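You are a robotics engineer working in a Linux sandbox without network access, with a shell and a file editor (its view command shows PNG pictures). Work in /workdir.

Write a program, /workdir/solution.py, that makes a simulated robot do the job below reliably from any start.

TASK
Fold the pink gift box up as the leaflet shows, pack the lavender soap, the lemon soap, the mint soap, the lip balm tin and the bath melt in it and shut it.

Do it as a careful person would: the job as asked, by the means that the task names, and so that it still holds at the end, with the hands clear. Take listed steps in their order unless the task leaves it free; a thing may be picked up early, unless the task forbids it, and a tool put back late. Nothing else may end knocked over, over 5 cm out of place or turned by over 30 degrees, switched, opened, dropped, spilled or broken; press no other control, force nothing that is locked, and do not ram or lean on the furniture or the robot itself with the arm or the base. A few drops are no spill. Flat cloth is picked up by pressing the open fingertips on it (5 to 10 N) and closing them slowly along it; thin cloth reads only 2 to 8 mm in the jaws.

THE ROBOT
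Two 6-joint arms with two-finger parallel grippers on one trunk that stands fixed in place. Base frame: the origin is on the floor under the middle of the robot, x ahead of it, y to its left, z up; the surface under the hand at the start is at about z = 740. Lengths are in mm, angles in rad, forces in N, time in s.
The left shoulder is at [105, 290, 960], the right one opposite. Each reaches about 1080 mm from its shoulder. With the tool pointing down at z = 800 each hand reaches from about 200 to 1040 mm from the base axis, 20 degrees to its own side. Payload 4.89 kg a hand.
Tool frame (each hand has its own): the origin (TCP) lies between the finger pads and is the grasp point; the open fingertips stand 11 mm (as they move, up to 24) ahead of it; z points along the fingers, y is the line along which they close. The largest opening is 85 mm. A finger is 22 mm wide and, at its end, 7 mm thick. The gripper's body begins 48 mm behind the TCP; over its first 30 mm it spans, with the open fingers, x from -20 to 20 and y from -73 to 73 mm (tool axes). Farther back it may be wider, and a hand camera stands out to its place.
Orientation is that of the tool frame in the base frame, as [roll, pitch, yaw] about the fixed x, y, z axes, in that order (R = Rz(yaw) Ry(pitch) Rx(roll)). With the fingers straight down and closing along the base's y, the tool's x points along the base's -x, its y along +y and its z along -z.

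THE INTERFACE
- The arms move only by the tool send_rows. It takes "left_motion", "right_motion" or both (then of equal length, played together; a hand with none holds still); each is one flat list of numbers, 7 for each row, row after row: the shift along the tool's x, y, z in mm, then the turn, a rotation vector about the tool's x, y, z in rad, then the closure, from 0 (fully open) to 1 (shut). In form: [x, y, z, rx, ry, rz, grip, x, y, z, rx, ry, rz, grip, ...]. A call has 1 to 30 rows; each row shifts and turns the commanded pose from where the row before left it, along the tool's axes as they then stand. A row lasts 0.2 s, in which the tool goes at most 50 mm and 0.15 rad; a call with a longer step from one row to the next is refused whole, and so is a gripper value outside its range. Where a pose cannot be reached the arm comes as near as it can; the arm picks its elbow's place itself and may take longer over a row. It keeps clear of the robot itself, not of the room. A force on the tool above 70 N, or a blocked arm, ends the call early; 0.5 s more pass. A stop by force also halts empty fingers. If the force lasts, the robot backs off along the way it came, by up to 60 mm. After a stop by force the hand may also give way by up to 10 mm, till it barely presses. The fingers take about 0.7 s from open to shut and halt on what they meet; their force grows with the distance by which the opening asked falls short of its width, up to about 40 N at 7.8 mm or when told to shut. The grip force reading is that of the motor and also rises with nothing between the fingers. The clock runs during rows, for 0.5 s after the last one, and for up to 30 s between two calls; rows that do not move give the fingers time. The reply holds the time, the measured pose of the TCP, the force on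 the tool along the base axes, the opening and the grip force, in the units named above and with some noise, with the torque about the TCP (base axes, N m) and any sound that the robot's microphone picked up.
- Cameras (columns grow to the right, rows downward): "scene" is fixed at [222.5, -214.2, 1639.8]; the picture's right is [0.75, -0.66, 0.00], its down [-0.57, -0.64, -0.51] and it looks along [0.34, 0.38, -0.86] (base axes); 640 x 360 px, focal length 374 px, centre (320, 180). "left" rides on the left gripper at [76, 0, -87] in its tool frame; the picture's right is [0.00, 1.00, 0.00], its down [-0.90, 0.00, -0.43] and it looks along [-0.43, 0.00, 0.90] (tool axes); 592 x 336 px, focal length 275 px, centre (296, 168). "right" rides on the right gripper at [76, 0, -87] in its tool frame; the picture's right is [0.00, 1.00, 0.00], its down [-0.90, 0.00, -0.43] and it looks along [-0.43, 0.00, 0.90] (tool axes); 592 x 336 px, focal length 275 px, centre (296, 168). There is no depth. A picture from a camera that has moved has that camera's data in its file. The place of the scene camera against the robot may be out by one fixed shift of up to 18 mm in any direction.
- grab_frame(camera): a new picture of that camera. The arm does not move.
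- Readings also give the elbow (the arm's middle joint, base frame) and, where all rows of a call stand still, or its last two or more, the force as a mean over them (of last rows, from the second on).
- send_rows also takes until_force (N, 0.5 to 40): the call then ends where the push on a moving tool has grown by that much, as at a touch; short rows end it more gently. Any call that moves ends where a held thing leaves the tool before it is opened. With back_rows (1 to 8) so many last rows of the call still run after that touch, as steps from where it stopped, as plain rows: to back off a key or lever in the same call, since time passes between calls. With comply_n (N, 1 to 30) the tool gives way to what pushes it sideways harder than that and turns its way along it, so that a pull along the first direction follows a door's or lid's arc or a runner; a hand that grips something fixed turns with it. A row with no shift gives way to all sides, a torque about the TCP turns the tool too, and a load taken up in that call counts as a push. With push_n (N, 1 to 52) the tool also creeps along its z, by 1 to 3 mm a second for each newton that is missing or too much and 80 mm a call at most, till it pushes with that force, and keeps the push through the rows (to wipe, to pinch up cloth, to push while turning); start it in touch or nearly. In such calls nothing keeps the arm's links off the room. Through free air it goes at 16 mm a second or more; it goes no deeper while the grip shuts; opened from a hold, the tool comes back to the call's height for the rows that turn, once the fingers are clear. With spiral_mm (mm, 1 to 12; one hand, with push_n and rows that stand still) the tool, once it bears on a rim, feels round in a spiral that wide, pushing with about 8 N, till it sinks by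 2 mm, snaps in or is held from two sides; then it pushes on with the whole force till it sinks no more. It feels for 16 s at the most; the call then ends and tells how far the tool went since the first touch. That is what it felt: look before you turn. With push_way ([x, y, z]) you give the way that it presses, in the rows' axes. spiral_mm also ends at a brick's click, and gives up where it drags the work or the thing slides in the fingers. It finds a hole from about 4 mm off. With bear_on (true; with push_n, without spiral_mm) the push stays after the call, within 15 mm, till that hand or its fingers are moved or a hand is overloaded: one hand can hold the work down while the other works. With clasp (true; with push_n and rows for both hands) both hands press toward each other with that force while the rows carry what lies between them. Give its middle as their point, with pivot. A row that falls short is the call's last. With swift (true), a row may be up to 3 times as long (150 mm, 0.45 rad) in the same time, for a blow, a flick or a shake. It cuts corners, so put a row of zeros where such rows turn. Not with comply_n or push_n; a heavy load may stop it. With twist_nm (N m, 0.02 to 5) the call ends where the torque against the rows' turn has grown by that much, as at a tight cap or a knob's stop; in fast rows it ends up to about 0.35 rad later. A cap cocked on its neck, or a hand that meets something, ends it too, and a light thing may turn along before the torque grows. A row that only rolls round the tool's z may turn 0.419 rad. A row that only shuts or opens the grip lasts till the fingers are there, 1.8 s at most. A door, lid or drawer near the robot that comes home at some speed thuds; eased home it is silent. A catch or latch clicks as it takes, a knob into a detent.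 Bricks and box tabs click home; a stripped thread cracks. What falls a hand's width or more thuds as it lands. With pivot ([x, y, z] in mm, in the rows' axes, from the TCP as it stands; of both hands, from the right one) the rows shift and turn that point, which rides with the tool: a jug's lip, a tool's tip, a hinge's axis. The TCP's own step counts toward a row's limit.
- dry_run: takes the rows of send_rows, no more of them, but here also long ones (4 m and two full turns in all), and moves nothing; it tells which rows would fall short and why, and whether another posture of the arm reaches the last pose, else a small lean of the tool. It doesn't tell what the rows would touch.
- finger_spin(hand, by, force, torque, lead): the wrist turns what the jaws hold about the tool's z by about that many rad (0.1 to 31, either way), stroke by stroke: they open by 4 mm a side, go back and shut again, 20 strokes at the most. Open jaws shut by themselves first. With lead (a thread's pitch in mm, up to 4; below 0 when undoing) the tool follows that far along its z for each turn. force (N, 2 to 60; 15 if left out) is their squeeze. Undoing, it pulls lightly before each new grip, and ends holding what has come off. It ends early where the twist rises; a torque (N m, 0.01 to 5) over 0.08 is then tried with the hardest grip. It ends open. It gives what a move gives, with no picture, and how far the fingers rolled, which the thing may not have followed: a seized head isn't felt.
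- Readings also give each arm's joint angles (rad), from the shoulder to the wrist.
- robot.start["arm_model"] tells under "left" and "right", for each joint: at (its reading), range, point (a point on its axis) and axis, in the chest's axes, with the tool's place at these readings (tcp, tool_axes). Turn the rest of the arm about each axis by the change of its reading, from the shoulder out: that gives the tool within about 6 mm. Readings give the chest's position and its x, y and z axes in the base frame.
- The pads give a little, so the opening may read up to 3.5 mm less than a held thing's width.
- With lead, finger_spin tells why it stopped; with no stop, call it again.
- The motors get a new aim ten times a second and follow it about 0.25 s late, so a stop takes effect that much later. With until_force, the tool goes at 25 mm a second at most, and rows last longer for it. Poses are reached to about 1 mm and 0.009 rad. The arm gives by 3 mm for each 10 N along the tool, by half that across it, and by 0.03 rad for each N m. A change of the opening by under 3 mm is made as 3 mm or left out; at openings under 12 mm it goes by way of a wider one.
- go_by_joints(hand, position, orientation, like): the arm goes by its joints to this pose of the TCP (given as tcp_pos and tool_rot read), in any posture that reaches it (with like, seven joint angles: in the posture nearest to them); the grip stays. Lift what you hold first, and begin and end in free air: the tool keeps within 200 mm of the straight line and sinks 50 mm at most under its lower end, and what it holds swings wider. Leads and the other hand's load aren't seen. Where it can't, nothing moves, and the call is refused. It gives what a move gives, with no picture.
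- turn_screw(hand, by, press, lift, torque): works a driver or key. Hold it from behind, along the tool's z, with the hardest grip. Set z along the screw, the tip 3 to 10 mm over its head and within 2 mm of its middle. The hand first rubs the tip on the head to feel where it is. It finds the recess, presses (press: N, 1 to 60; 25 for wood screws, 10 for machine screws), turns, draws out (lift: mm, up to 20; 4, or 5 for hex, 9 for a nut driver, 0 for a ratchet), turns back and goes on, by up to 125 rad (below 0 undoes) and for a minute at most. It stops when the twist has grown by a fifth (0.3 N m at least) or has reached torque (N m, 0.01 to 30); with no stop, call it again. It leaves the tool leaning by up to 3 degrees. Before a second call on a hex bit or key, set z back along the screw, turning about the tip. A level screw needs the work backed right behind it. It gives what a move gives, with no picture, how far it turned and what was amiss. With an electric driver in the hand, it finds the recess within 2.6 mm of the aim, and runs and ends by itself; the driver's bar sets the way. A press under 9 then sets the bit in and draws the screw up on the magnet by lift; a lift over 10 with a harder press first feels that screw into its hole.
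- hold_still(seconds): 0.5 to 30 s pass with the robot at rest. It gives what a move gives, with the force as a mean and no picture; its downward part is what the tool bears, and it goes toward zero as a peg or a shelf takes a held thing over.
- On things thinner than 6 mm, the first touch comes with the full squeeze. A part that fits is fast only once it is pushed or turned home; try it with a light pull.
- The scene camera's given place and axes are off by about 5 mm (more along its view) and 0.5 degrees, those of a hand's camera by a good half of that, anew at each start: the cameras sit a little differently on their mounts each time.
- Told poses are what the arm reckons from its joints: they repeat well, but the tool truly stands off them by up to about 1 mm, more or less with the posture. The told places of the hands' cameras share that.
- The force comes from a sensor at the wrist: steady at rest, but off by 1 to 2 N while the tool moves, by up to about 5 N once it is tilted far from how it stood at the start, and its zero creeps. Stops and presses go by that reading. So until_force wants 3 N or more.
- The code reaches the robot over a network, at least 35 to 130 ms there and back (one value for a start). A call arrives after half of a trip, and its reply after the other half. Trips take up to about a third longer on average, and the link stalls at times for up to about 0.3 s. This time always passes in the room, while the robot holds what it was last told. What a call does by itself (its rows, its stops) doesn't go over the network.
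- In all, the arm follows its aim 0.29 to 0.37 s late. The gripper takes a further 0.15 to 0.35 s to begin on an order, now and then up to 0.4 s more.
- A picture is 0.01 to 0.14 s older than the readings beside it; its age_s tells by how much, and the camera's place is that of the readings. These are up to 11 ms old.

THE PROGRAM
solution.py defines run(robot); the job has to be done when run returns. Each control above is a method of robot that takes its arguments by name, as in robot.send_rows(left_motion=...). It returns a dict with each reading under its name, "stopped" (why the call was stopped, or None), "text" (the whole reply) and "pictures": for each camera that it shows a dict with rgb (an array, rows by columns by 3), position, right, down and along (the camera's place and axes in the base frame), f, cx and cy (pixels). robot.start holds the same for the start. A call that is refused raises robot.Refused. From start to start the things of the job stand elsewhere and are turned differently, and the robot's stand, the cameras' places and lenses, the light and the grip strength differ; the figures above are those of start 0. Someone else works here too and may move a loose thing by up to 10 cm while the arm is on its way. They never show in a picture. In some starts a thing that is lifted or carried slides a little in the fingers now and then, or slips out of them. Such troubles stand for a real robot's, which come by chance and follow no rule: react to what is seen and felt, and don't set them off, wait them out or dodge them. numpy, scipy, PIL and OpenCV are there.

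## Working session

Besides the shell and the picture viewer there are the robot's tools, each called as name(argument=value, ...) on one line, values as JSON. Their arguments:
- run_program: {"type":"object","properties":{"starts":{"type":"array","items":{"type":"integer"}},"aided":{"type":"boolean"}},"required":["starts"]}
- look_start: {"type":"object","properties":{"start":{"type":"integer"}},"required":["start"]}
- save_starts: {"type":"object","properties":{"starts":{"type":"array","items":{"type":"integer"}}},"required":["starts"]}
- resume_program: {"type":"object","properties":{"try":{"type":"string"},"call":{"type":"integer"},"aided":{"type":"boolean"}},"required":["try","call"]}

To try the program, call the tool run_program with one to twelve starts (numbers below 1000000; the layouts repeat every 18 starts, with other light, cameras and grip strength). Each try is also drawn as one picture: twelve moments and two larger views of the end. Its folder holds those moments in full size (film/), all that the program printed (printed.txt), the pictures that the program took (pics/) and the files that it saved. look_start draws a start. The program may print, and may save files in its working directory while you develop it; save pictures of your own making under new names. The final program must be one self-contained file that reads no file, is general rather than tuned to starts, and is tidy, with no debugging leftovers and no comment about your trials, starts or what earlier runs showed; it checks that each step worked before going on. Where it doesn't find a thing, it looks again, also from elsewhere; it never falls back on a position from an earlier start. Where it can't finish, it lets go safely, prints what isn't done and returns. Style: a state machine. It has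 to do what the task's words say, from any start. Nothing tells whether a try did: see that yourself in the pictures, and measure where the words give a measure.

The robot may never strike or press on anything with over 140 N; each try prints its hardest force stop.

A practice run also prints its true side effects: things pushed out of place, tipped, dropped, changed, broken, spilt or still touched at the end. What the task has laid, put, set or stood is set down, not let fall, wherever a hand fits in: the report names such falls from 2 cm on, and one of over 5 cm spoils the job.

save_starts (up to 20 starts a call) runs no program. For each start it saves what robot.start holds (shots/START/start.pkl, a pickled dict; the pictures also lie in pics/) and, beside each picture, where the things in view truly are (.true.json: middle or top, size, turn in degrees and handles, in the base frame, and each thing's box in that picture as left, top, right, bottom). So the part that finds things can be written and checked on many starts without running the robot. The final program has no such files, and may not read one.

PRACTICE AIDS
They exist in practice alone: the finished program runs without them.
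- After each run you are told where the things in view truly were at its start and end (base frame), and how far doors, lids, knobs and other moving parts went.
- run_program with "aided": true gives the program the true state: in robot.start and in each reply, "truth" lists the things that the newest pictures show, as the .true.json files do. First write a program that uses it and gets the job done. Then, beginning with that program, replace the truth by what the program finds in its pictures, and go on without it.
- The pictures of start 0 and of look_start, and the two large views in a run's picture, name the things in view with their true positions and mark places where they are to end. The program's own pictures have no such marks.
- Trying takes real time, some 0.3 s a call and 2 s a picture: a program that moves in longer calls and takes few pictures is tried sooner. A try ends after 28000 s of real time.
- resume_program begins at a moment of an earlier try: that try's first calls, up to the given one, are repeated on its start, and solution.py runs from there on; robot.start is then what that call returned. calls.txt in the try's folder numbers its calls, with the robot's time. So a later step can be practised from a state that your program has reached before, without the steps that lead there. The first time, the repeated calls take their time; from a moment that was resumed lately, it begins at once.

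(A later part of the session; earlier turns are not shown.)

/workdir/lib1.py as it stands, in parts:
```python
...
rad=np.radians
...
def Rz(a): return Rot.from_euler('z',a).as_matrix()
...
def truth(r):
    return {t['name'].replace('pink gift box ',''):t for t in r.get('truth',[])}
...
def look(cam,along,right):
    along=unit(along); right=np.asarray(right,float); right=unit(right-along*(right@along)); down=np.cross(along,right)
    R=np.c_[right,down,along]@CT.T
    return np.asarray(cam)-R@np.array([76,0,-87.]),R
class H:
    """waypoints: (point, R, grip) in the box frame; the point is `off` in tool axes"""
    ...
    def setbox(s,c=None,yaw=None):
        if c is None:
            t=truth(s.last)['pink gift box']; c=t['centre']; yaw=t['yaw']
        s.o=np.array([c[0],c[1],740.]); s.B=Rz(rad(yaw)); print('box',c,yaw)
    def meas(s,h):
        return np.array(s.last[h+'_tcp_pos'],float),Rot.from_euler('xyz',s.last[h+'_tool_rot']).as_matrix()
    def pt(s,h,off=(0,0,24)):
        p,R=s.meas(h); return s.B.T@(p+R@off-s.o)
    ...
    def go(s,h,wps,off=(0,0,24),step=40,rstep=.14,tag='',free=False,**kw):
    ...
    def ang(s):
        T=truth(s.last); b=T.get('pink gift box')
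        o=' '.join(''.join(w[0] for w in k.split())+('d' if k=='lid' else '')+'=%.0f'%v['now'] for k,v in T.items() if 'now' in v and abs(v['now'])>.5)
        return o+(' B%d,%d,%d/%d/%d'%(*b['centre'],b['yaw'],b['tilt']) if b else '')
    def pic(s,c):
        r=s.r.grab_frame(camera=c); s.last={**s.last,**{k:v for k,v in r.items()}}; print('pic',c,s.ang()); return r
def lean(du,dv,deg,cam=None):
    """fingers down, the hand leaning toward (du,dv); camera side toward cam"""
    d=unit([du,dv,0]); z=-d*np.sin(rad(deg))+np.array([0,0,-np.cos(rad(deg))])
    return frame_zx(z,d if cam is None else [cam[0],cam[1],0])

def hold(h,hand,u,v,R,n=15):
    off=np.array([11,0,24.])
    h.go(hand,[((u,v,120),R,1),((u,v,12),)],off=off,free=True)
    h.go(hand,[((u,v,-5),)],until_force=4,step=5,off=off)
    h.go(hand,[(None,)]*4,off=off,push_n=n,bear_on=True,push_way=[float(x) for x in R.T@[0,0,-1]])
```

run_program(starts=[4], aided=true)

```text
start 4: the program crashed; ended at 73 s after 49 calls; force stops 1, the hardest at 70 N; side effects: gift box is still touched; picture: runs/010_start4/film.png
truly, at the start (base frame, mm): pink gift box middle [446.0, 214.0, 741.0], turned -78.0 degrees; lavender soap middle [334.0, -142.0, 753.0], turned -69.0 degrees; pink gift box inside top [448.0, 215.0, 743.0], turned -78.0 degrees; lemon soap middle [363.0, -219.0, 753.0], turned -69.0 degrees; mint soap middle [394.0, -120.0, 753.0], turned -69.0 degrees; lip balm tin middle [425.0, -197.0, 753.0], turned -69.0 degrees; bath melt middle [468.0, -134.0, 753.0], turned -69.0 degrees; pink gift box back wall middle [545.0, 236.0, 741.0], turned to -0.0 degrees (shut 90.0, open 0.0); pink gift box right back ear middle [569.0, 123.0, 741.0], turned to 0.0 degrees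 (shut 90.0, open 0.0); pink gift box left back ear middle [520.0, 348.0, 741.0], turned to 0.0 degrees (shut 90.0, open 0.0); pink gift box lid middle [638.0, 256.0, 741.0], turned to 0.0 degrees (shut 90.0, open 0.0); pink gift box right side middle [471.0, 101.0, 741.0], turned to 0.0 degrees (shut 90.0, open 0.0); pink gift box left side middle [422.0, 327.0, 741.0], turned to 0.0 degrees (shut 90.0, open 0.0); pink gift box right lid wing middle [663.0, 154.0, 741.0], turned to 0.0 degrees (shut 90.0, open 0.0); pink gift box front wall middle [348.0, 193.0, 741.0], turned to -0.0 degrees (shut 90.0, open 0.0); pink gift box left lid wing middle [619.0, 360.0, 741.0], turned to 0.0 degrees (shut 90.0, open 0.0)
truly, at the end (base frame, mm): pink gift box middle [447.0, 214.0, 741.0], turned -78.0 degrees; lavender soap middle [334.0, -142.0, 753.0], turned -69.0 degrees; pink gift box inside top [449.0, 214.0, 743.0], turned -78.0 degrees; lemon soap middle [363.0, -219.0, 753.0], turned -69.0 degrees; mint soap middle [394.0, -120.0, 753.0], turned -69.0 degrees; lip balm tin middle [425.0, -197.0, 753.0], turned -69.0 degrees; bath melt middle [468.0, -134.0, 753.0], turned -69.0 degrees; pink gift box left side middle [423.0, 327.0, 742.0], turned to 0.3 degrees (shut 90.0, open 0.0); pink gift box right side middle [472.0, 101.0, 742.0], turned to 0.0 degrees (shut 90.0, open 0.0); pink gift box left back ear middle [521.0, 348.0, 742.0], turned to 0.0 degrees (shut 90.0, open 0.0); pink gift box left front ear middle [323.0, 305.0, 742.0], turned to 0.0 degrees (shut 90.0, open 0.0); pink gift box right back ear middle [570.0, 122.0, 742.0], turned to 0.0 degrees (shut 90.0, open 0.0); pink gift box right front ear middle [372.0, 79.0, 742.0], turned to 0.0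 degrees (shut 90.0, open 0.0); pink gift box back wall middle [546.0, 235.0, 741.0], turned to 0.0 degrees (shut 90.0, open 0.0); pink gift box front wall middle [349.0, 192.0, 742.0], turned to 0.0 degrees (shut 90.0, open 0.0); pink gift box wall top middle [322.0, 187.0, 742.0], turned to -0.0 degrees (shut 90.0, open 0.0)
truly, parts that move: pink gift box back wall turns from 90 (shut) to 0 (open) degrees: -0 at the start, -0 to -0 on the way, 0 at the end; pink gift box right back ear turns from 90 (shut) to 0 (open) degrees: 0 at the start, 0 to 0 on the way, 0 at the end; pink gift box left back ear turns from 90 (shut) to 0 (open) degrees: 0 at the start, 0 to 0 on the way, 0 at the end; pink gift box lid turns from 90 (shut) to 0 (open) degrees: 0 at the start, 0 to 0 on the way, -0 at the end; pink gift box right side turns from 90 (shut) to 0 (open) degrees: 0 at the start, 0 to 0 on the way, 0 at the end; pink gift box left side turns from 90 (shut) to 0 (open) degrees: 0 at the start, 0 to 7.2 on the way, 0.3 at the end; pink gift box right lid wing turns from 90 (shut) to 0 (open) degrees: 0 at the start, 0 to 0 on the way, 0 at the end; pink gift box front wall turns from 90 (shut) to 0 (open) degrees: -0 at the start, -0 to -0 on the way, 0 at the end
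box [446.0, 214.0, 741.0] -78.0
pic scene  B446,214,741/-78/0
lean 0 inter 1 q [-139.5   -0.     0.1]
u-139.7 z-0.2 F-2.9,0.9 a0.1 | u-139.7 z-0.1 F-3.6,0.4 a0.2 | u-139.6 z1.1 F-3.4,-0.3 a1.5 | u-139.6 z1.1 F-3.5,0.0 a1.5 | u-139.7 z1.9 F-3.2,-0.3 a2.5 | u-139.6 z2.7 F-3.1,-0.6 a3.4 | u-139.4 z4.2 F-3.1,-1.0 a4.0 | u-138.1 z6.5 F-0.1,-0.7 a1.0 | u-137.4 z9.9 F0.6,-0.3 a1.0
rest 1.0
lean 0 inter 2.5 q [-139.3    0.2    0. ]
u-139.5 z-0.1 F-6.5,2.2 a0.0 | u-139.3 z0.0 F-7.0,0.4 a0.1 | u-139.2 z0.9 F-7.3,0.1 a1.3 | u-139.2 z0.9 F-6.9,-0.3 a1.3 | u-139.2 z1.8 F-6.7,-0.5 a2.3 | u-139.3 z2.5 F-7.0,-1.0 a3.3 | u-138.9 z4.1 F-6.3,-1.6 a5.3 | u-138.7 z5.9 F-5.6,-1.9 a7.2 | u-136.0 z10.0 F-0.1,0.1 a0.2
rest 0.2
lean -4 inter 1.5 q [-139.2   -0.4   -0. ]
u-139.4 z0.2 F-3.1,1.0 a-0.0 | u-139.3 z0.2 F-6.8,0.1 a0.0 | u-139.2 z1.0 F-3.7,0.1 a1.3 | u-139.2 z1.0 F-4.0,-0.5 a1.3 | u-139.3 z2.1 F-6.8,-0.2 a2.4 | u-139.0 z2.8 F-3.4,-1.2 a3.4 | u-138.9 z4.1 F-3.4,-0.8 a4.7 | u-138.8 z5.7 F-6.4,-1.6 a6.4 | u-136.5 z9.7 F-0.1,0.0 a0.3
rest 0.3
Traceback (most recent call last):
  File "solution.py", line 88, in run
    h.go('left',[((-148,0,-5),)],off=o,until_force=4,step=5)
    ~~~~^^^^^^^^^^^^^^^^^^^^^^^^^^^^^^^^^^^^^^^^^^^^^^^^^^^^
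  File "solution.py", line 55, in go
    if s.last['stopped'] and 'changed by as much' not in s.last['stopped']: raise RuntimeError(s.last['stopped'])
                                                                            ^^^^^^^^^^^^^^^^^^^^^^^^^^^^^^^^^^^^^
RuntimeError: stopped in row 3 (left hand): the force on the tool passed its limit at 70 N (the readings are from after the stop); the commanded pose is now the measured one
```

```bash
cd /workdir; sed -i 's/until_force=4,step=5,off=off/until_force=4,step=2,off=off/' lib1.py; cat lib1.py > solution.py; cat >> solution.py <<'E'
def run(robot):
    h=H(robot); h.setbox(); log=h.log; h.log=lambda *a:None
    RR=lean(1,0,30)
    o=np.array((0,42.5,11))
    RL=lean(-1,0,4,cam=(0,-1)); print(RL)
    h.go('left',[((-150,0,150),RL,0)],off=o)
    hold(h,'right',70,0,RR,30)
    h.pic('scene')
    for inter in (2,4):
        h.go('left',[((-148,0,30),),((-148,0,8),)],off=o,free=True)
        h.go('left',[((-148,0,-5),)],off=o,until_force=4,step=2)
        z=h.pt('left',o)[2]
        h.go('left',[((-148,0,z+1),),((-135,0,z+1),)],off=o,until_force=4,step=2)
        q=h.pt('left',o); q[2]=z+.1
        print('inter',inter,'q',q)
        h.go('left',[(q,),(q+[inter,0,0],),(None,)],off=o)
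        out=[]
        for k in (0,2,4,6,8,10,13,16,20,25,30):
            h.go('left',[(q+[inter+48-np.sqrt(48**2-k*k),0,k],),(None,),(None,)],off=o)
            F=h.B.T@h.last['left_ft_force']; p=h.pt('left',o); a=truth(h.last)['left side']['now']
            out.append('u%.1f z%.1f F%.1f,%.1f a%.1f'%(p[0],p[2],F[0],F[2],a))
        print(' | '.join(out))
        h.pic('left')
        h.go('left',[((-150,0,40),)],off=o)
        print('rest',truth(h.last)['left side']['now'])
        if truth(h.last)['left side']['now']>3: break
E
```

```text
(no output)
```

run_program(starts=[4], aided=true)

```text
start 4: the program ran to its end; ended at 57 s after 39 calls; force stops 0; side effects: gift box is still touched; picture: runs/011_start4/film.png
truly, at the start (base frame, mm): pink gift box middle [446.0, 214.0, 741.0], turned -78.0 degrees; lavender soap middle [334.0, -142.0, 753.0], turned -69.0 degrees; pink gift box inside top [448.0, 215.0, 743.0], turned -78.0 degrees; lemon soap middle [363.0, -219.0, 753.0], turned -69.0 degrees; mint soap middle [394.0, -120.0, 753.0], turned -69.0 degrees; lip balm tin middle [425.0, -197.0, 753.0], turned -69.0 degrees; bath melt middle [468.0, -134.0, 753.0], turned -69.0 degrees; pink gift box back wall middle [545.0, 236.0, 741.0], turned to -0.0 degrees (shut 90.0, open 0.0); pink gift box right back ear middle [569.0, 123.0, 741.0], turned to 0.0 degrees (shut 90.0, open 0.0); pink gift box left back ear middle [520.0, 348.0, 741.0], turned to 0.0 degrees (shut 90.0, open 0.0); pink gift box lid middle [638.0, 256.0, 741.0], turned to 0.0 degrees (shut 90.0, open 0.0); pink gift box right side middle [471.0, 101.0, 741.0], turned to 0.0 degrees (shut 90.0, open 0.0); pink gift box left side middle [422.0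, 327.0, 741.0], turned to 0.0 degrees (shut 90.0, open 0.0); pink gift box right lid wing middle [663.0, 154.0, 741.0], turned to 0.0 degrees (shut 90.0, open 0.0); pink gift box front wall middle [348.0, 193.0, 741.0], turned to -0.0 degrees (shut 90.0, open 0.0); pink gift box left lid wing middle [619.0, 360.0, 741.0], turned to 0.0 degrees (shut 90.0, open 0.0)
truly, at the end (base frame, mm): pink gift box middle [447.0, 215.0, 741.0], turned -78.0 degrees; lavender soap middle [334.0, -142.0, 753.0], turned -69.0 degrees; pink gift box inside top [449.0, 215.0, 743.0], turned -78.0 degrees; lemon soap middle [363.0, -219.0, 753.0], turned -69.0 degrees; mint soap middle [394.0, -120.0, 753.0], turned -69.0 degrees; lip balm tin middle [425.0, -197.0, 753.0], turned -69.0 degrees; bath melt middle [468.0, -134.0, 753.0], turned -69.0 degrees; pink gift box right side middle [472.0, 102.0, 741.0], turned to 0.0 degrees (shut 90.0, open 0.0); pink gift box left side middle [422.0, 328.0, 742.0], turned to -0.0 degrees (shut 90.0, open 0.0); pink gift box right back ear middle [570.0, 124.0, 741.0], turned to 0.0 degrees (shut 90.0, open 0.0); pink gift box left back ear middle [520.0, 349.0, 742.0], turned to 0.0 degrees (shut 90.0, open 0.0); pink gift box right front ear middle [372.0, 80.0, 742.0], turned to -0.0 degrees (shut 90.0, open 0.0); pink gift box left front ear middle [322.0, 306.0, 742.0], turned to 0.0 degrees (shut 90.0, open 0.0); pink gift box front wall middle [349.0, 193.0, 742.0], turned to 0.0 degrees (shut 90.0, open 0.0); pink gift box back wall middle [546.0, 237.0, 741.0], turned to 0.0 degrees (shut 90.0, open 0.0); pink gift box wall top middle [322.0, 187.0, 742.0], turned to -0.0 degrees (shut 90.0, open 0.0)
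truly, parts that move: pink gift box back wall turns from 90 (shut) to 0 (open) degrees: -0 at the start, -0 to -0 on the way, 0 at the end; pink gift box right back ear turns from 90 (shut) to 0 (open) degrees: 0 at the start, 0 to 0 on the way, 0 at the end; pink gift box left back ear turns from 90 (shut) to 0 (open) degrees: 0 at the start, 0 to 0 on the way, 0 at the end; pink gift box lid turns from 90 (shut) to 0 (open) degrees: 0 at the start, 0 to 0 on the way, -0 at the end; pink gift box right side turns from 90 (shut) to 0 (open) degrees: 0 at the start, 0 to 0 on the way, 0 at the end; pink gift box left side turns from 90 (shut) to 0 (open) degrees: 0 at the start, 0 to 0 on the way, -0 at the end; pink gift box right lid wing turns from 90 (shut) to 0 (open) degrees: 0 at the start, 0 to 0 on the way, 0 at the end; pink gift box front wall turns from 90 (shut) to 0 (open) degrees: -0 at the start, -0 to -0 on the way, 0 at the end
box [446.0, 214.0, 741.0] -78.0
[[ 0.  -1.   0.1]
 [-1.  -0.   0. ]
 [ 0.  -0.1 -1. ]]
pic scene  B446,214,741/-78/0
inter 2 q [-136.9    0.7    0.2]
u-136.5 z2.4 F-2.5,8.7 a-0.0 | u-136.1 z2.7 F-2.2,4.4 a-0.0 | u-134.9 z3.1 F0.0,0.9 a-0.0 | u-134.9 z5.3 F-0.2,0.2 a-0.0 | u-134.3 z7.6 F-0.1,0.3 a-0.0 | u-134.4 z9.0 F0.0,0.0 a-0.0 | u-133.2 z12.0 F0.2,0.0 a-0.0 | u-132.0 z15.6 F0.1,-0.2 a-0.0 | u-130.8 z19.5 F-0.3,0.0 a-0.0 | u-128.3 z24.1 F-0.3,0.0 a-0.0 | u-125.1 z29.2 F-0.5,0.2 a-0.0
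pic left  B447,215,741/-78/0
rest -0.0
inter 4 q [-139.3    0.1    0.1]
u-137.6 z2.4 F-6.2,9.0 a-0.0 | u-136.1 z2.7 F-3.3,4.0 a-0.0 | u-135.1 z3.0 F-1.0,1.4 a-0.0 | u-135.5 z5.7 F0.1,-0.2 a-0.0 | u-134.4 z7.3 F0.3,0.0 a-0.0 | u-134.6 z9.6 F-0.1,-0.2 a-0.0 | u-133.2 z12.5 F-0.3,-0.4 a-0.0 | u-132.4 z15.1 F-0.7,-0.2 a-0.0 | u-130.9 z19.4 F0.0,-0.2 a-0.0 | u-128.2 z23.7 F0.0,0.1 a-0.0 | u-124.9 z29.1 F-0.5,0.5 a-0.0
pic left  B447,215,741/-78/0
rest -0.0
```

```bash
cd /workdir; cat lib1.py > solution.py; cat >> solution.py <<'E'
def run(robot):
    h=H(robot); h.setbox(); log=h.log; h.log=lambda *a:None
    RR=lean(1,0,30)
    h.go('left',[((-150,0,150),lean(-1,0,0),1)])
    hold(h,'right',70,0,RR,30)
    for name,R,o,g in [('x',lean(-1,0,0),(-11,0,24),1),('back',lean(-1,0,0,cam=(0,-1)),(0,-7,24),1),('pad',lean(-1,0,3,cam=(0,-1)),(0,42.5,11),0)]:
        o=np.array(o)
        h.go('left',[((-148,0,40),R,g),((-148,0,8),)],off=o,free=True)
        out=[]
        for u in (-145,-141,-140,-139.3,-138.6,-138,-137,-136,-135,-133):
            h.go('left',[((u,0,5),),(None,)],off=o)
            h.go('left',[((u,0,-5),)],off=o,until_force=3,step=1)
            p=h.pt('left',o); out.append('%.1f:%.1f'%(p[0],p[2]))
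            h.go('left',[((p[0],0,5),)],off=o)
        print(name,'  '.join(out))
    h.go('left',[((-148,0,150),)])
    h.go('right',[((70,0,150),)])
    h.o=np.zeros(3); h.B=np.eye(3)
    p,R=look((520,-40,950),(0,1,0),(-1,0,0))
    h.go('right',[(p+[0,-100,0],R)],off=(0,0,0))
    h.go('left',[((520,110,925),lean(0,1,0,cam=(0,1)),.8)])
    h.go('right',[(p,R)],off=(0,0,0)); h.pic('right'); print(h.meas('left'))
    h.go('left',[((520,110,925),lean(0,1,0,cam=(-1,0)),.8)]);h.pic('right'); print(h.meas('left'))
    h.pic('left')
E
```

```text
(no output)
```

run_program(starts=[4], aided=true)

```text
start 4: the program ran to its end; ended at 150 s after 106 calls; force stops 0; side effects: none; picture: runs/012_start4/film.png
truly, at the start (base frame, mm): pink gift box middle [446.0, 214.0, 741.0], turned -78.0 degrees; lavender soap middle [334.0, -142.0, 753.0], turned -69.0 degrees; pink gift box inside top [448.0, 215.0, 743.0], turned -78.0 degrees; lemon soap middle [363.0, -219.0, 753.0], turned -69.0 degrees; mint soap middle [394.0, -120.0, 753.0], turned -69.0 degrees; lip balm tin middle [425.0, -197.0, 753.0], turned -69.0 degrees; bath melt middle [468.0, -134.0, 753.0], turned -69.0 degrees; pink gift box back wall middle [545.0, 236.0, 741.0], turned to -0.0 degrees (shut 90.0, open 0.0); pink gift box right back ear middle [569.0, 123.0, 741.0], turned to 0.0 degrees (shut 90.0, open 0.0); pink gift box left back ear middle [520.0, 348.0, 741.0], turned to 0.0 degrees (shut 90.0, open 0.0); pink gift box lid middle [638.0, 256.0, 741.0], turned to 0.0 degrees (shut 90.0, open 0.0); pink gift box right side middle [471.0, 101.0, 741.0], turned to 0.0 degrees (shut 90.0, open 0.0); pink gift box left side middle [422.0, 327.0, 741.0], turned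 to 0.0 degrees (shut 90.0, open 0.0); pink gift box right lid wing middle [663.0, 154.0, 741.0], turned to 0.0 degrees (shut 90.0, open 0.0); pink gift box front wall middle [348.0, 193.0, 741.0], turned to -0.0 degrees (shut 90.0, open 0.0); pink gift box left lid wing middle [619.0, 360.0, 741.0], turned to 0.0 degrees (shut 90.0, open 0.0)
truly, at the end (base frame, mm): pink gift box middle [448.0, 215.0, 742.0], turned -78.0 degrees; lavender soap middle [334.0, -142.0, 753.0], turned -69.0 degrees; pink gift box inside top [449.0, 215.0, 743.0], turned -78.0 degrees; lemon soap middle [363.0, -219.0, 753.0], turned -69.0 degrees; mint soap middle [394.0, -120.0, 753.0], turned -69.0 degrees; lip balm tin middle [425.0, -197.0, 753.0], turned -69.0 degrees; bath melt middle [468.0, -134.0, 753.0], turned -69.0 degrees; pink gift box right side middle [473.0, 102.0, 742.0], turned to 0.0 degrees (shut 90.0, open 0.0); pink gift box right back ear middle [570.0, 124.0, 742.0], turned to 0.0 degrees (shut 90.0, open 0.0); pink gift box back wall middle [546.0, 236.0, 742.0], turned to -0.0 degrees (shut 90.0, open 0.0); pink gift box right front ear middle [373.0, 80.0, 742.0], turned to 0.0 degrees (shut 90.0, open 0.0); pink gift box right lid wing middle [665.0, 155.0, 742.0], turned to 0.0 degrees (shut 90.0, open 0.0); pink gift box front wall middle [349.0, 193.0, 742.0], turned to 0.0 degrees (shut 90.0, open 0.0); pink gift box lid middle [639.0, 257.0, 742.0], turned to 0.0 degrees (shut 90.0, open 0.0); pink gift box wall top middle [323.0, 187.0, 742.0], turned to -0.0 degrees (shut 90.0, open 0.0); pink gift box inner wall middle [296.0, 181.0, 742.0], turned to -0.0 degrees (shut 90.0, open 0.0)
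truly, parts that move: pink gift box back wall turns from 90 (shut) to 0 (open) degrees: -0 at the start, -0 to -0 on the way, -0 at the end; pink gift box right back ear turns from 90 (shut) to 0 (open) degrees: 0 at the start, 0 to 0 on the way, 0 at the end; pink gift box left back ear turns from 90 (shut) to 0 (open) degrees: 0 at the start, 0 to 0 on the way, 0 at the end; pink gift box lid turns from 90 (shut) to 0 (open) degrees: 0 at the start, 0 to 0 on the way, 0 at the end; pink gift box right side turns from 90 (shut) to 0 (open) degrees: 0 at the start, 0 to 0 on the way, 0 at the end; pink gift box left side turns from 90 (shut) to 0 (open) degrees: 0 at the start, 0 to 0 on the way, 0 at the end; pink gift box right lid wing turns from 90 (shut) to 0 (open) degrees: 0 at the start, 0 to 0 on the way, 0 at the end; pink gift box front wall turns from 90 (shut) to 0 (open) degrees: -0 at the start, -0 to -0 on the way, 0 at the end
box [446.0, 214.0, 741.0] -78.0
x -145.3:0.3  -140.9:0.2  -140.2:0.1  -139.3:2.9  -138.3:3.1  -138.2:3.0  -136.7:2.9  -135.9:3.1  -135.4:3.2  -132.5:3.0
back -144.9:0.1  -141.0:0.2  -139.9:-0.1  -139.3:0.0  -138.6:1.9  -137.8:2.6  -136.9:2.8  -136.4:2.8  -135.5:2.8  -132.0:3.1
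pad -145.7:0.1  -141.5:0.0  -140.6:0.3  -139.1:2.4  -139.3:1.8  -138.0:2.8  -136.9:3.1  -136.2:2.9  -135.1:2.9  -132.9:2.9
pic right  B448,215,742/-78/0
(array([520.4, 111.3, 948.7]), array([[-0.,  1., -0.],
       [ 1.,  0., -0.],
       [-0., -0., -1.]]))
pic right  B448,215,742/-78/0
(array([507.9, 110.2, 948.5]), array([[-1.,  0.,  0.],
       [ 0.,  1.,  0.],
       [-0.,  0., -1.]]))
pic left  B448,215,742/-78/0
```

```bash
cd /workdir; python3 - <<'E'
import cv2,glob,numpy as np
fs=sorted(glob.glob('runs/012_start4/pics/*right.png'))[1:]
ims=[(255*(cv2.imread(f)[30:230,196:426]/255.)**.55).astype(np.uint8) for f in fs]
cv2.imwrite('v/a.png',cv2.resize(np.hstack(ims),None,fx=3,fy=3,interpolation=cv2.INTER_CUBIC))
E
cat lib1.py > solution.py; cat >> solution.py <<'E'
def run(robot):
    h=H(robot); h.setbox(); log=h.log; h.log=lambda *a:None
    RR=lean(1,0,30)
    o=np.array((-11,0,24))
    RL=lean(-1,0,0)
    h.go('left',[((-150,0,150),RL,1)],off=o)
    hold(h,'right',70,0,RR,40)
    h.pic('scene')
    for inter in (4.5,6.5):
        h.go('left',[((-148,0,30),),((-148,0,6),)],off=o,free=True)
        h.go('left',[((-148,0,-5),)],off=o,until_force=4,step=2)
        z=h.pt('left',o)[2]
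        h.go('left',[((-148,0,z+1),),((-135,0,z+1),)],off=o,until_force=4,step=2)
        q=h.pt('left',o); q[2]=z-.3
        print('inter',inter,'q',q)
        h.go('left',[(q,),(q+[inter,0,0],),(None,)],off=o)
        out=[]
        for a in (0,2,4,6,8,11,14,17,20,24,28,32,36,40):
            r=48-inter
            h.go('left',[(q+[48-r*np.cos(rad(a)),0,r*np.sin(rad(a))],),(None,),(None,)],off=o,step=1.5)
            F=h.B.T@h.last['left_ft_force']; p=h.pt('left',o); a=truth(h.last)['left side']['now']
            out.append('u%.1f z%.1f N%.1f T%.1f a%.1f'%(p[0],p[2],-F[0]*np.cos(rad(a))+F[2]*np.sin(rad(a)),-F[0]*np.sin(rad(a))-F[2]*np.cos(rad(a)),a))
        print(' | '.join(out))
        h.go('left',[((-150,0,40),)],off=o)
        print('rest',h.ang())
        if truth(h.last)['left side']['now']>3: break
E
```

```text
(no output)
```

run_program(starts=[4], aided=true)

```text
start 4: the program ran to its end; ended at 71 s after 43 calls; force stops 0; side effects: gift box is still touched; picture: runs/013_start4/film.png
truly, at the start (base frame, mm): pink gift box middle [446.0, 214.0, 741.0], turned -78.0 degrees; lavender soap middle [334.0, -142.0, 753.0], turned -69.0 degrees; pink gift box inside top [448.0, 215.0, 743.0], turned -78.0 degrees; lemon soap middle [363.0, -219.0, 753.0], turned -69.0 degrees; mint soap middle [394.0, -120.0, 753.0], turned -69.0 degrees; lip balm tin middle [425.0, -197.0, 753.0], turned -69.0 degrees; bath melt middle [468.0, -134.0, 753.0], turned -69.0 degrees; pink gift box back wall middle [545.0, 236.0, 741.0], turned to -0.0 degrees (shut 90.0, open 0.0); pink gift box right back ear middle [569.0, 123.0, 741.0], turned to 0.0 degrees (shut 90.0, open 0.0); pink gift box left back ear middle [520.0, 348.0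, 741.0], turned to 0.0 degrees (shut 90.0, open 0.0); pink gift box lid middle [638.0, 256.0, 741.0], turned to 0.0 degrees (shut 90.0, open 0.0); pink gift box right side middle [471.0, 101.0, 741.0], turned to 0.0 degrees (shut 90.0, open 0.0); pink gift box left side middle [422.0, 327.0, 741.0], turned to 0.0 degrees (shut 90.0, open 0.0); pink gift box right lid wing middle [663.0, 154.0, 741.0], turned to 0.0 degrees (shut 90.0, open 0.0); pink gift box front wall middle [348.0, 193.0, 741.0], turned to -0.0 degrees (shut 90.0, open 0.0); pink gift box left lid wing middle [619.0, 360.0, 741.0], turned to 0.0 degrees (shut 90.0, open 0.0)
truly, at the end (base frame, mm): pink gift box middle [449.0, 213.0, 741.0], turned -78.0 degrees; lavender soap middle [334.0, -142.0, 753.0], turned -69.0 degrees; pink gift box inside top [450.0, 213.0, 743.0], turned -78.0 degrees; lemon soap middle [363.0, -219.0, 753.0], turned -69.0 degrees; mint soap middle [394.0, -120.0, 753.0], turned -69.0 degrees; lip balm tin middle [425.0, -197.0, 753.0], turned -69.0 degrees; bath melt middle [468.0, -134.0, 753.0], turned -69.0 degrees; pink gift box right side middle [474.0, 100.0, 742.0], turned to 0.0 degrees (shut 90.0, open 0.0); pink gift box left side middle [424.0, 325.0, 747.0], turned to 12.9 degrees (shut 90.0, open 0.0); pink gift box right back ear middle [571.0, 121.0, 742.0], turned to 0.0 degrees (shut 90.0, open 0.0); pink gift box right front ear middle [374.0, 78.0, 742.0], turned to -0.0 degrees (shut 90.0, open 0.0); pink gift box left front ear middle [324.0, 303.0, 747.0], turned to 0.0 degrees (shut 90.0, open 0.0); pink gift box left back ear middle [522.0, 346.0, 747.0], turned to 0.0 degrees (shut 90.0, open 0.0); pink gift box front wall middle [350.0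, 191.0, 742.0], turned to 0.0 degrees (shut 90.0, open 0.0); pink gift box back wall middle [547.0, 234.0, 741.0], turned to 0.0 degrees (shut 90.0, open 0.0); pink gift box wall top middle [324.0, 185.0, 742.0], turned to -0.0 degrees (shut 90.0, open 0.0)
truly, parts that move: pink gift box back wall turns from 90 (shut) to 0 (open) degrees: -0 at the start, -0 to -0 on the way, 0 at the end; pink gift box right back ear turns from 90 (shut) to 0 (open) degrees: 0 at the start, 0 to 0 on the way, 0 at the end; pink gift box left back ear turns from 90 (shut) to 0 (open) degrees: 0 at the start, 0 to 0 on the way, 0 at the end; pink gift box lid turns from 90 (shut) to 0 (open) degrees: 0 at the start, 0 to 0 on the way, -0 at the end; pink gift box right side turns from 90 (shut) to 0 (open) degrees: 0 at the start, 0 to 0 on the way, 0 at the end; pink gift box left side turns from 90 (shut) to 0 (open) degrees: 0 at the start, 0 to 35.7 on the way, 12.9 at the end; pink gift box right lid wing turns from 90 (shut) to 0 (open) degrees: 0 at the start, 0 to 0 on the way, 0 at the end; pink gift box front wall turns from 90 (shut) to 0 (open) degrees: -0 at the start, -0 to -0 on the way, 0 at the end
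box [446.0, 214.0, 741.0] -78.0
pic scene  B446,214,741/-78/0
inter 4.5 q [-139.8    0.2   -0.3]
u-139.5 z0.4 N12.4 T-2.0 a-0.0 | u-139.4 z0.7 N13.5 T-0.1 a0.5 | u-139.2 z2.1 N13.4 T0.6 a2.5 | u-138.8 z3.4 N12.9 T0.7 a4.0 | u-138.7 z5.8 N12.7 T2.6 a6.6 | u-138.5 z6.9 N12.7 T2.9 a8.1 | u-138.0 z9.1 N11.4 T3.7 a10.9 | u-137.5 z11.6 N11.2 T3.3 a12.9 | u-132.3 z14.7 N0.1 T-0.1 a0.0 | u-131.3 z17.5 N0.1 T-0.2 a0.0 | u-130.5 z20.0 N0.2 T-0.2 a0.0 | u-128.3 z22.2 N0.2 T0.0 a0.0 | u-127.1 z25.4 N0.5 T-0.3 a0.0 | u-125.2 z27.4 N0.0 T-0.3 a0.0
rest  B448,214,741/-78/0
inter 6.5 q [-139.4    0.3   -0.1]
u-138.6 z0.3 N18.7 T-2.4 a-0.0 | u-138.4 z0.6 N19.9 T-0.5 a0.4 | u-138.5 z1.9 N16.8 T0.4 a2.0 | u-138.2 z3.2 N16.7 T1.5 a3.5 | u-137.7 z4.5 N16.8 T2.1 a5.0 | u-137.4 z6.8 N16.5 T2.5 a8.0 | u-136.8 z9.2 N15.5 T3.6 a10.8 | u-136.6 z10.8 N16.8 T4.2 a12.6 | u-135.9 z12.9 N18.3 T4.6 a15.2 | u-135.0 z16.0 N17.9 T4.3 a19.4 | u-133.6 z19.7 N17.7 T5.3 a23.6 | u-132.2 z22.3 N16.8 T4.3 a27.1 | u-130.5 z25.0 N18.2 T5.0 a31.3 | u-128.4 z28.0 N18.3 T4.4 a35.7
rest ls=13 B449,213,741/-78/0
```

View /workdir/v/a.png

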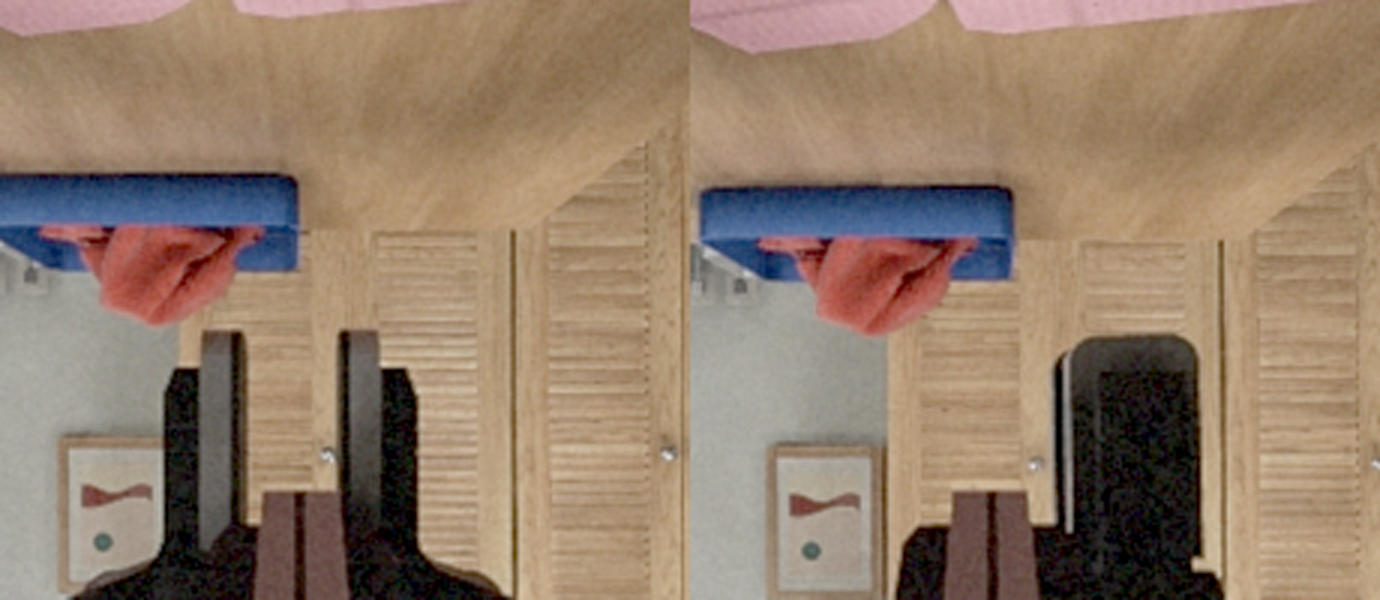

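```bash
cd /workdir; cat lib1.py > solution.py; cat >> solution.py <<'E'
def run(robot):
    h=H(robot); h.setbox(); log=h.log; h.log=lambda *a:None
    RR=lean(1,0,30)
    h.go('left',[((-150,0,150),lean(-1,0,0),1)])
    hold(h,'right',70,0,RR,40)
    h.pic('scene')
    s=np.sin(rad(45))
    for name,R,o,g,inter in [('back',lean(-1,0,0,cam=(0,-1)),(0,-7,24),1,2.5),('pad',lean(-1,0,2.5,cam=(0,-1)),(0,42.5,11),0,1.),('pad',lean(-1,0,2.5,cam=(0,-1)),(0,42.5,11),0,2.),('padcorner',lean(-1,0,3.5,cam=(-s,-s)),(-11,42.5,11),0,2.)]:
        o=np.array(o)
        h.go('left',[((-148,0,30),R,g),((-148,0,6),)],off=o,free=True)
        h.go('left',[((-148,0,-5),)],off=o,until_force=4,step=2)
        z=h.pt('left',o)[2]
        h.go('left',[((-143,0,z+.5),),((-135,0,z+.5),)],off=o,until_force=3,step=1)
        q=h.pt('left',o); print(name,'inter',inter,'q',q,z); q[2]=z-.5
        out=[]
        for a,i in [(0,0),(0,.5),(0,1)]+[(a,1) for a in (2,4,6,8,11,14,17)]:
            r=48-inter*i
            h.go('left',[(q+[48-r*np.cos(rad(a)),0,r*np.sin(rad(a))],),(None,),(None,)],off=o,step=1.5)
            F=h.B.T@h.last['left_ft_force']; p=h.pt('left',o); a=truth(h.last)['left side']['now']
            out.append('u%.1f z%.1f N%.1f T%.1f a%.1f'%(p[0],p[2],-F[0]*np.cos(rad(a))+F[2]*np.sin(rad(a)),-F[0]*np.sin(rad(a))-F[2]*np.cos(rad(a)),a))
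        print(' | '.join(out))
        h.go('left',[((-150,0,40),)],off=o)
        print('rest',h.ang())
E
```

```text
(no output)
```

run_program(starts=[4], aided=true)

```text
start 4: the program ran to its end; ended at 103 s after 61 calls; force stops 0; side effects: gift box is still touched; picture: runs/014_start4/film.png
truly, at the start (base frame, mm): pink gift box middle [446.0, 214.0, 741.0], turned -78.0 degrees; lavender soap middle [334.0, -142.0, 753.0], turned -69.0 degrees; pink gift box inside top [448.0, 215.0, 743.0], turned -78.0 degrees; lemon soap middle [363.0, -219.0, 753.0], turned -69.0 degrees; mint soap middle [394.0, -120.0, 753.0], turned -69.0 degrees; lip balm tin middle [425.0, -197.0, 753.0], turned -69.0 degrees; bath melt middle [468.0, -134.0, 753.0], turned -69.0 degrees; pink gift box back wall middle [545.0, 236.0, 741.0], turned to -0.0 degrees (shut 90.0, open 0.0); pink gift box right back ear middle [569.0, 123.0, 741.0], turned to 0.0 degrees (shut 90.0, open 0.0); pink gift box left back ear middle [520.0, 348.0, 741.0], turned to 0.0 degrees (shut 90.0, open 0.0); pink gift box lid middle [638.0, 256.0, 741.0], turned to 0.0 degrees (shut 90.0, open 0.0); pink gift box right side middle [471.0, 101.0, 741.0], turned to 0.0 degrees (shut 90.0, open 0.0); pink gift box left side middle [422.0, 327.0, 741.0], turned to 0.0 degrees (shut 90.0, open 0.0); pink gift box right lid wing middle [663.0, 154.0, 741.0], turned to 0.0 degrees (shut 90.0, open 0.0); pink gift box front wall middle [348.0, 193.0, 741.0], turned to -0.0 degrees (shut 90.0, open 0.0); pink gift box left lid wing middle [619.0, 360.0, 741.0], turned to 0.0 degrees (shut 90.0, open 0.0)
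truly, at the end (base frame, mm): pink gift box middle [448.0, 215.0, 741.0], turned -77.0 degrees; lavender soap middle [334.0, -142.0, 753.0], turned -69.0 degrees; pink gift box inside top [450.0, 215.0, 743.0], turned -77.0 degrees; lemon soap middle [363.0, -219.0, 753.0], turned -69.0 degrees; mint soap middle [394.0, -120.0, 753.0], turned -69.0 degrees; lip balm tin middle [425.0, -197.0, 753.0], turned -69.0 degrees; bath melt middle [468.0, -134.0, 753.0], turned -69.0 degrees; pink gift box right side middle [473.0, 102.0, 742.0], turned to 0.0 degrees (shut 90.0, open 0.0); pink gift box left side middle [423.0, 328.0, 742.0], turned to -0.0 degrees (shut 90.0, open 0.0); pink gift box left front ear middle [323.0, 306.0, 742.0], turned to 0.0 degrees (shut 90.0, open 0.0); pink gift box right back ear middle [571.0, 124.0, 742.0], turned to 0.0 degrees (shut 90.0, open 0.0); pink gift box right front ear middle [373.0, 80.0, 742.0], turned to 0.0 degrees (shut 90.0, open 0.0); pink gift box front wall middle [350.0, 193.0, 742.0], turned to 0.0 degrees (shut 90.0, open 0.0); pink gift box back wall middle [546.0, 237.0, 741.0], turned to 0.0 degrees (shut 90.0, open 0.0); pink gift box left back ear middle [521.0, 350.0, 742.0], turned to 0.0 degrees (shut 90.0, open 0.0); pink gift box wall top middle [323.0, 187.0, 742.0], turned to -0.0 degrees (shut 90.0, open 0.0)
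truly, parts that move: pink gift box back wall turns from 90 (shut) to 0 (open) degrees: -0 at the start, -0 to -0 on the way, 0 at the end; pink gift box right back ear turns from 90 (shut) to 0 (open) degrees: 0 at the start, 0 to 0 on the way, 0 at the end; pink gift box left back ear turns from 90 (shut) to 0 (open) degrees: 0 at the start, 0 to 0 on the way, 0 at the end; pink gift box lid turns from 90 (shut) to 0 (open) degrees: 0 at the start, 0 to 0 on the way, 0 at the end; pink gift box right side turns from 90 (shut) to 0 (open) degrees: 0 at the start, 0 to 0 on the way, 0 at the end; pink gift box left side turns from 90 (shut) to 0 (open) degrees: 0 at the start, 0 to 13.1 on the way, -0 at the end; pink gift box right lid wing turns from 90 (shut) to 0 (open) degrees: 0 at the start, 0 to 0 on the way, 0 at the end; pink gift box front wall turns from 90 (shut) to 0 (open) degrees: -0 at the start, -0 to -0 on the way, 0 at the end
box [446.0, 214.0, 741.0] -78.0
pic scene  B446,214,741/-78/0
back inter 2.5 q [-145.2   -0.1   -0. ] -0.11806789261015638
u-145.3 z-0.0 N0.2 T-1.8 a0.0 | u-144.3 z-0.2 N1.4 T-1.8 a0.0 | u-143.4 z-0.3 N0.8 T-2.0 a0.0 | u-143.6 z1.2 N0.2 T0.0 a0.0 | u-143.3 z2.8 N0.0 T-0.2 a0.0 | u-142.5 z4.6 N-0.3 T0.1 a0.0 | u-142.5 z6.0 N-0.1 T-0.1 a0.0 | u-142.7 z8.1 N-0.2 T-0.1 a0.0 | u-141.8 z10.9 N-0.2 T-0.0 a0.0 | u-141.0 z12.9 N0.2 T-0.4 a0.0
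rest  B447,215,741/-78/0
pad inter 1.0 q [-139.1    0.3    1.9] 0.052523071935297594
u-140.0 z1.0 N1.8 T-6.3 a-0.0 | u-139.8 z1.1 N2.8 T-8.0 a-0.0 | u-139.7 z1.1 N2.4 T-7.6 a-0.0 | u-138.4 z2.4 N0.9 T-4.1 a-0.0 | u-138.4 z2.4 N0.3 T-2.3 a-0.0 | u-138.7 z4.0 N0.2 T-0.0 a-0.0 | u-138.3 z5.3 N0.4 T0.2 a-0.0 | u-137.6 z7.4 N0.3 T0.1 a-0.0 | u-136.8 z10.2 N0.5 T0.1 a-0.0 | u-136.6 z12.8 N0.2 T0.3 a-0.0
rest  B447,215,741/-78/0
pad inter 2.0 q [-139.7    0.8    0.8] -0.34747692806467967
u-139.7 z-0.2 N0.4 T-2.0 a-0.0 | u-139.5 z-0.2 N3.2 T-2.1 a-0.0 | u-139.4 z-0.2 N7.1 T-2.6 a-0.0 | u-139.4 z0.8 N7.3 T0.3 a1.2 | u-139.4 z2.0 N7.3 T0.5 a2.4 | u-139.2 z3.6 N7.0 T1.7 a4.4 | u-138.9 z5.3 N6.6 T2.0 a6.5 | u-138.5 z7.3 N6.4 T2.3 a9.1 | u-138.1 z9.6 N6.3 T3.0 a11.7 | u-137.4 z11.7 N4.9 T3.4 a13.1
rest  B448,215,741/-77/0
padcorner inter 2.0 q [-138.5    0.6    2.1] 0.6114264270762533
u-139.0 z1.8 N-0.2 T-5.4 a-0.0 | u-138.3 z2.4 N2.3 T-5.7 a-0.0 | u-138.3 z2.2 N3.7 T-7.2 a-0.0 | u-137.8 z2.6 N2.7 T-4.2 a-0.0 | u-136.5 z2.9 N0.6 T-1.6 a-0.0 | u-136.8 z4.2 N0.6 T-0.2 a-0.0 | u-136.8 z5.8 N0.5 T-0.0 a-0.0 | u-136.3 z7.9 N0.5 T-0.5 a-0.0 | u-135.5 z10.6 N0.7 T-0.1 a-0.0 | u-134.7 z13.0 N0.8 T-0.1 a-0.0
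rest  B448,215,741/-77/0
```

```bash
cd /workdir; cat >> lib1.py <<'E'
def quiet(h):
    log=h.log; h.log=lambda *a:None; return log
def pry(h,hand,hinge,out,r,N=27,top=50,ramp=0):
    """friction lift of a flat panel; hinge (u,v), out unit (u,v)"""
    o=np.array((-11,0,24)); e=np.array([*out,0.]); c=np.array([*hinge,0.]); Z=np.array([0,0,1.])
    R=lean(*out,0)
    h.go(hand,[(c+e*(r+8)+Z*100,R,1),(c+e*(r+8)+Z*6,)],off=o,free=True)
    h.go(hand,[(c+e*(r+8)-Z*5,)],off=o,until_force=4,step=2)
    z=h.pt(hand,o)[2]
    h.go(hand,[(c+e*(r+8)+Z*(z+1),),(c+e*(r-5)+Z*(z+1),)],off=o,until_force=4,step=2)
    q=h.pt(hand,o); print('edge',(q-c)@e-r,'z',z)
    c=c+e*((q-c)@e-r)+Z*(z-.3); i=N/3
    arc=lambda a,i:c+(r-i)*(e*np.cos(rad(a))+Z*np.sin(rad(a)))+Z*i/6*np.sin(rad(a))*0
    h.go(hand,[(arc(0,0),),(arc(0,i/2),),(arc(0,i),),(None,)],off=o)
    for a0 in range(0,top,10):
        h.go(hand,[(arc(a,i),) for a in range(a0+2,a0+11,2)]+[(None,)],off=o,tag=a0+10)
    h.go(hand,[(arc(a,i),) for a in range(top,top-25,-4)]+[(arc(top-25,-8),)]*2,off=o,tag='rel')
    return c+Z*1.8
E
cat lib1.py > solution.py; cat >> solution.py <<'E'
def run(robot):
    h=H(robot); h.setbox()
    o=(0,0,11); R=lean(0,-1,0)
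    h.go('right',[((450,0,250),)])
    h.go('left',[((0,30,100),R,0),((0,30,10),)],off=o,free=True)
    h.go('left',[((0,30,-5),)],off=o,until_force=4,step=2)
    z=h.pt('left',o)[2]
    h.go('left',[((0,30,z-3),)]*2,off=o)
    h.go('left',[((0,60,z-3),Rz(rad(-12))@R),(None,)],off=o,step=10)
    h.go('left',[((0,60,z-3),Rz(rad(-52))@R),(None,)],off=o,step=10,rstep=.08)
    h.go('left',[((-60,60,z-3),Rz(rad(-12))@R),(None,)],off=o,step=10,rstep=.08)
    h.go('left',[((-60,60,150),)],off=o)
    h.pic('scene'); h.setbox()
    h.go('left',[((-150,0,150),lean(-1,0,0),1)])
    log=quiet(h); hold(h,'right',50,0,lean(1,0,30),45); h.log=log
    c=pry(h,'left',(-91.5,0),(-1,0),48.2,30)
    o=(-11,0,24)
    arc=lambda a,r:c+[-r*np.cos(rad(a))-1.5*np.sin(rad(a)),0,r*np.sin(rad(a))-1.5*np.cos(rad(a))]
    h.go('left',[((-152,0,30),lean(-1,0,35)),((-148,0,15),),((-132,0,15),)],off=o,step=10)
    for A in (75,90,113,125,135,150):
        h.go('left',[(arc(a,38),) for a in range(max(A-35,40),A+1,5)]+[(arc(A,38),)]*3,off=o,tag='A%d'%A)
        h.go('left',[(arc(a,38),) for a in range(A,A-36,-5)]+[(None,)]*2,off=o,tag='rel')
        if A==113: h.go('left',[(None,)]*30,off=o)
E
```

```text
(no output)
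```

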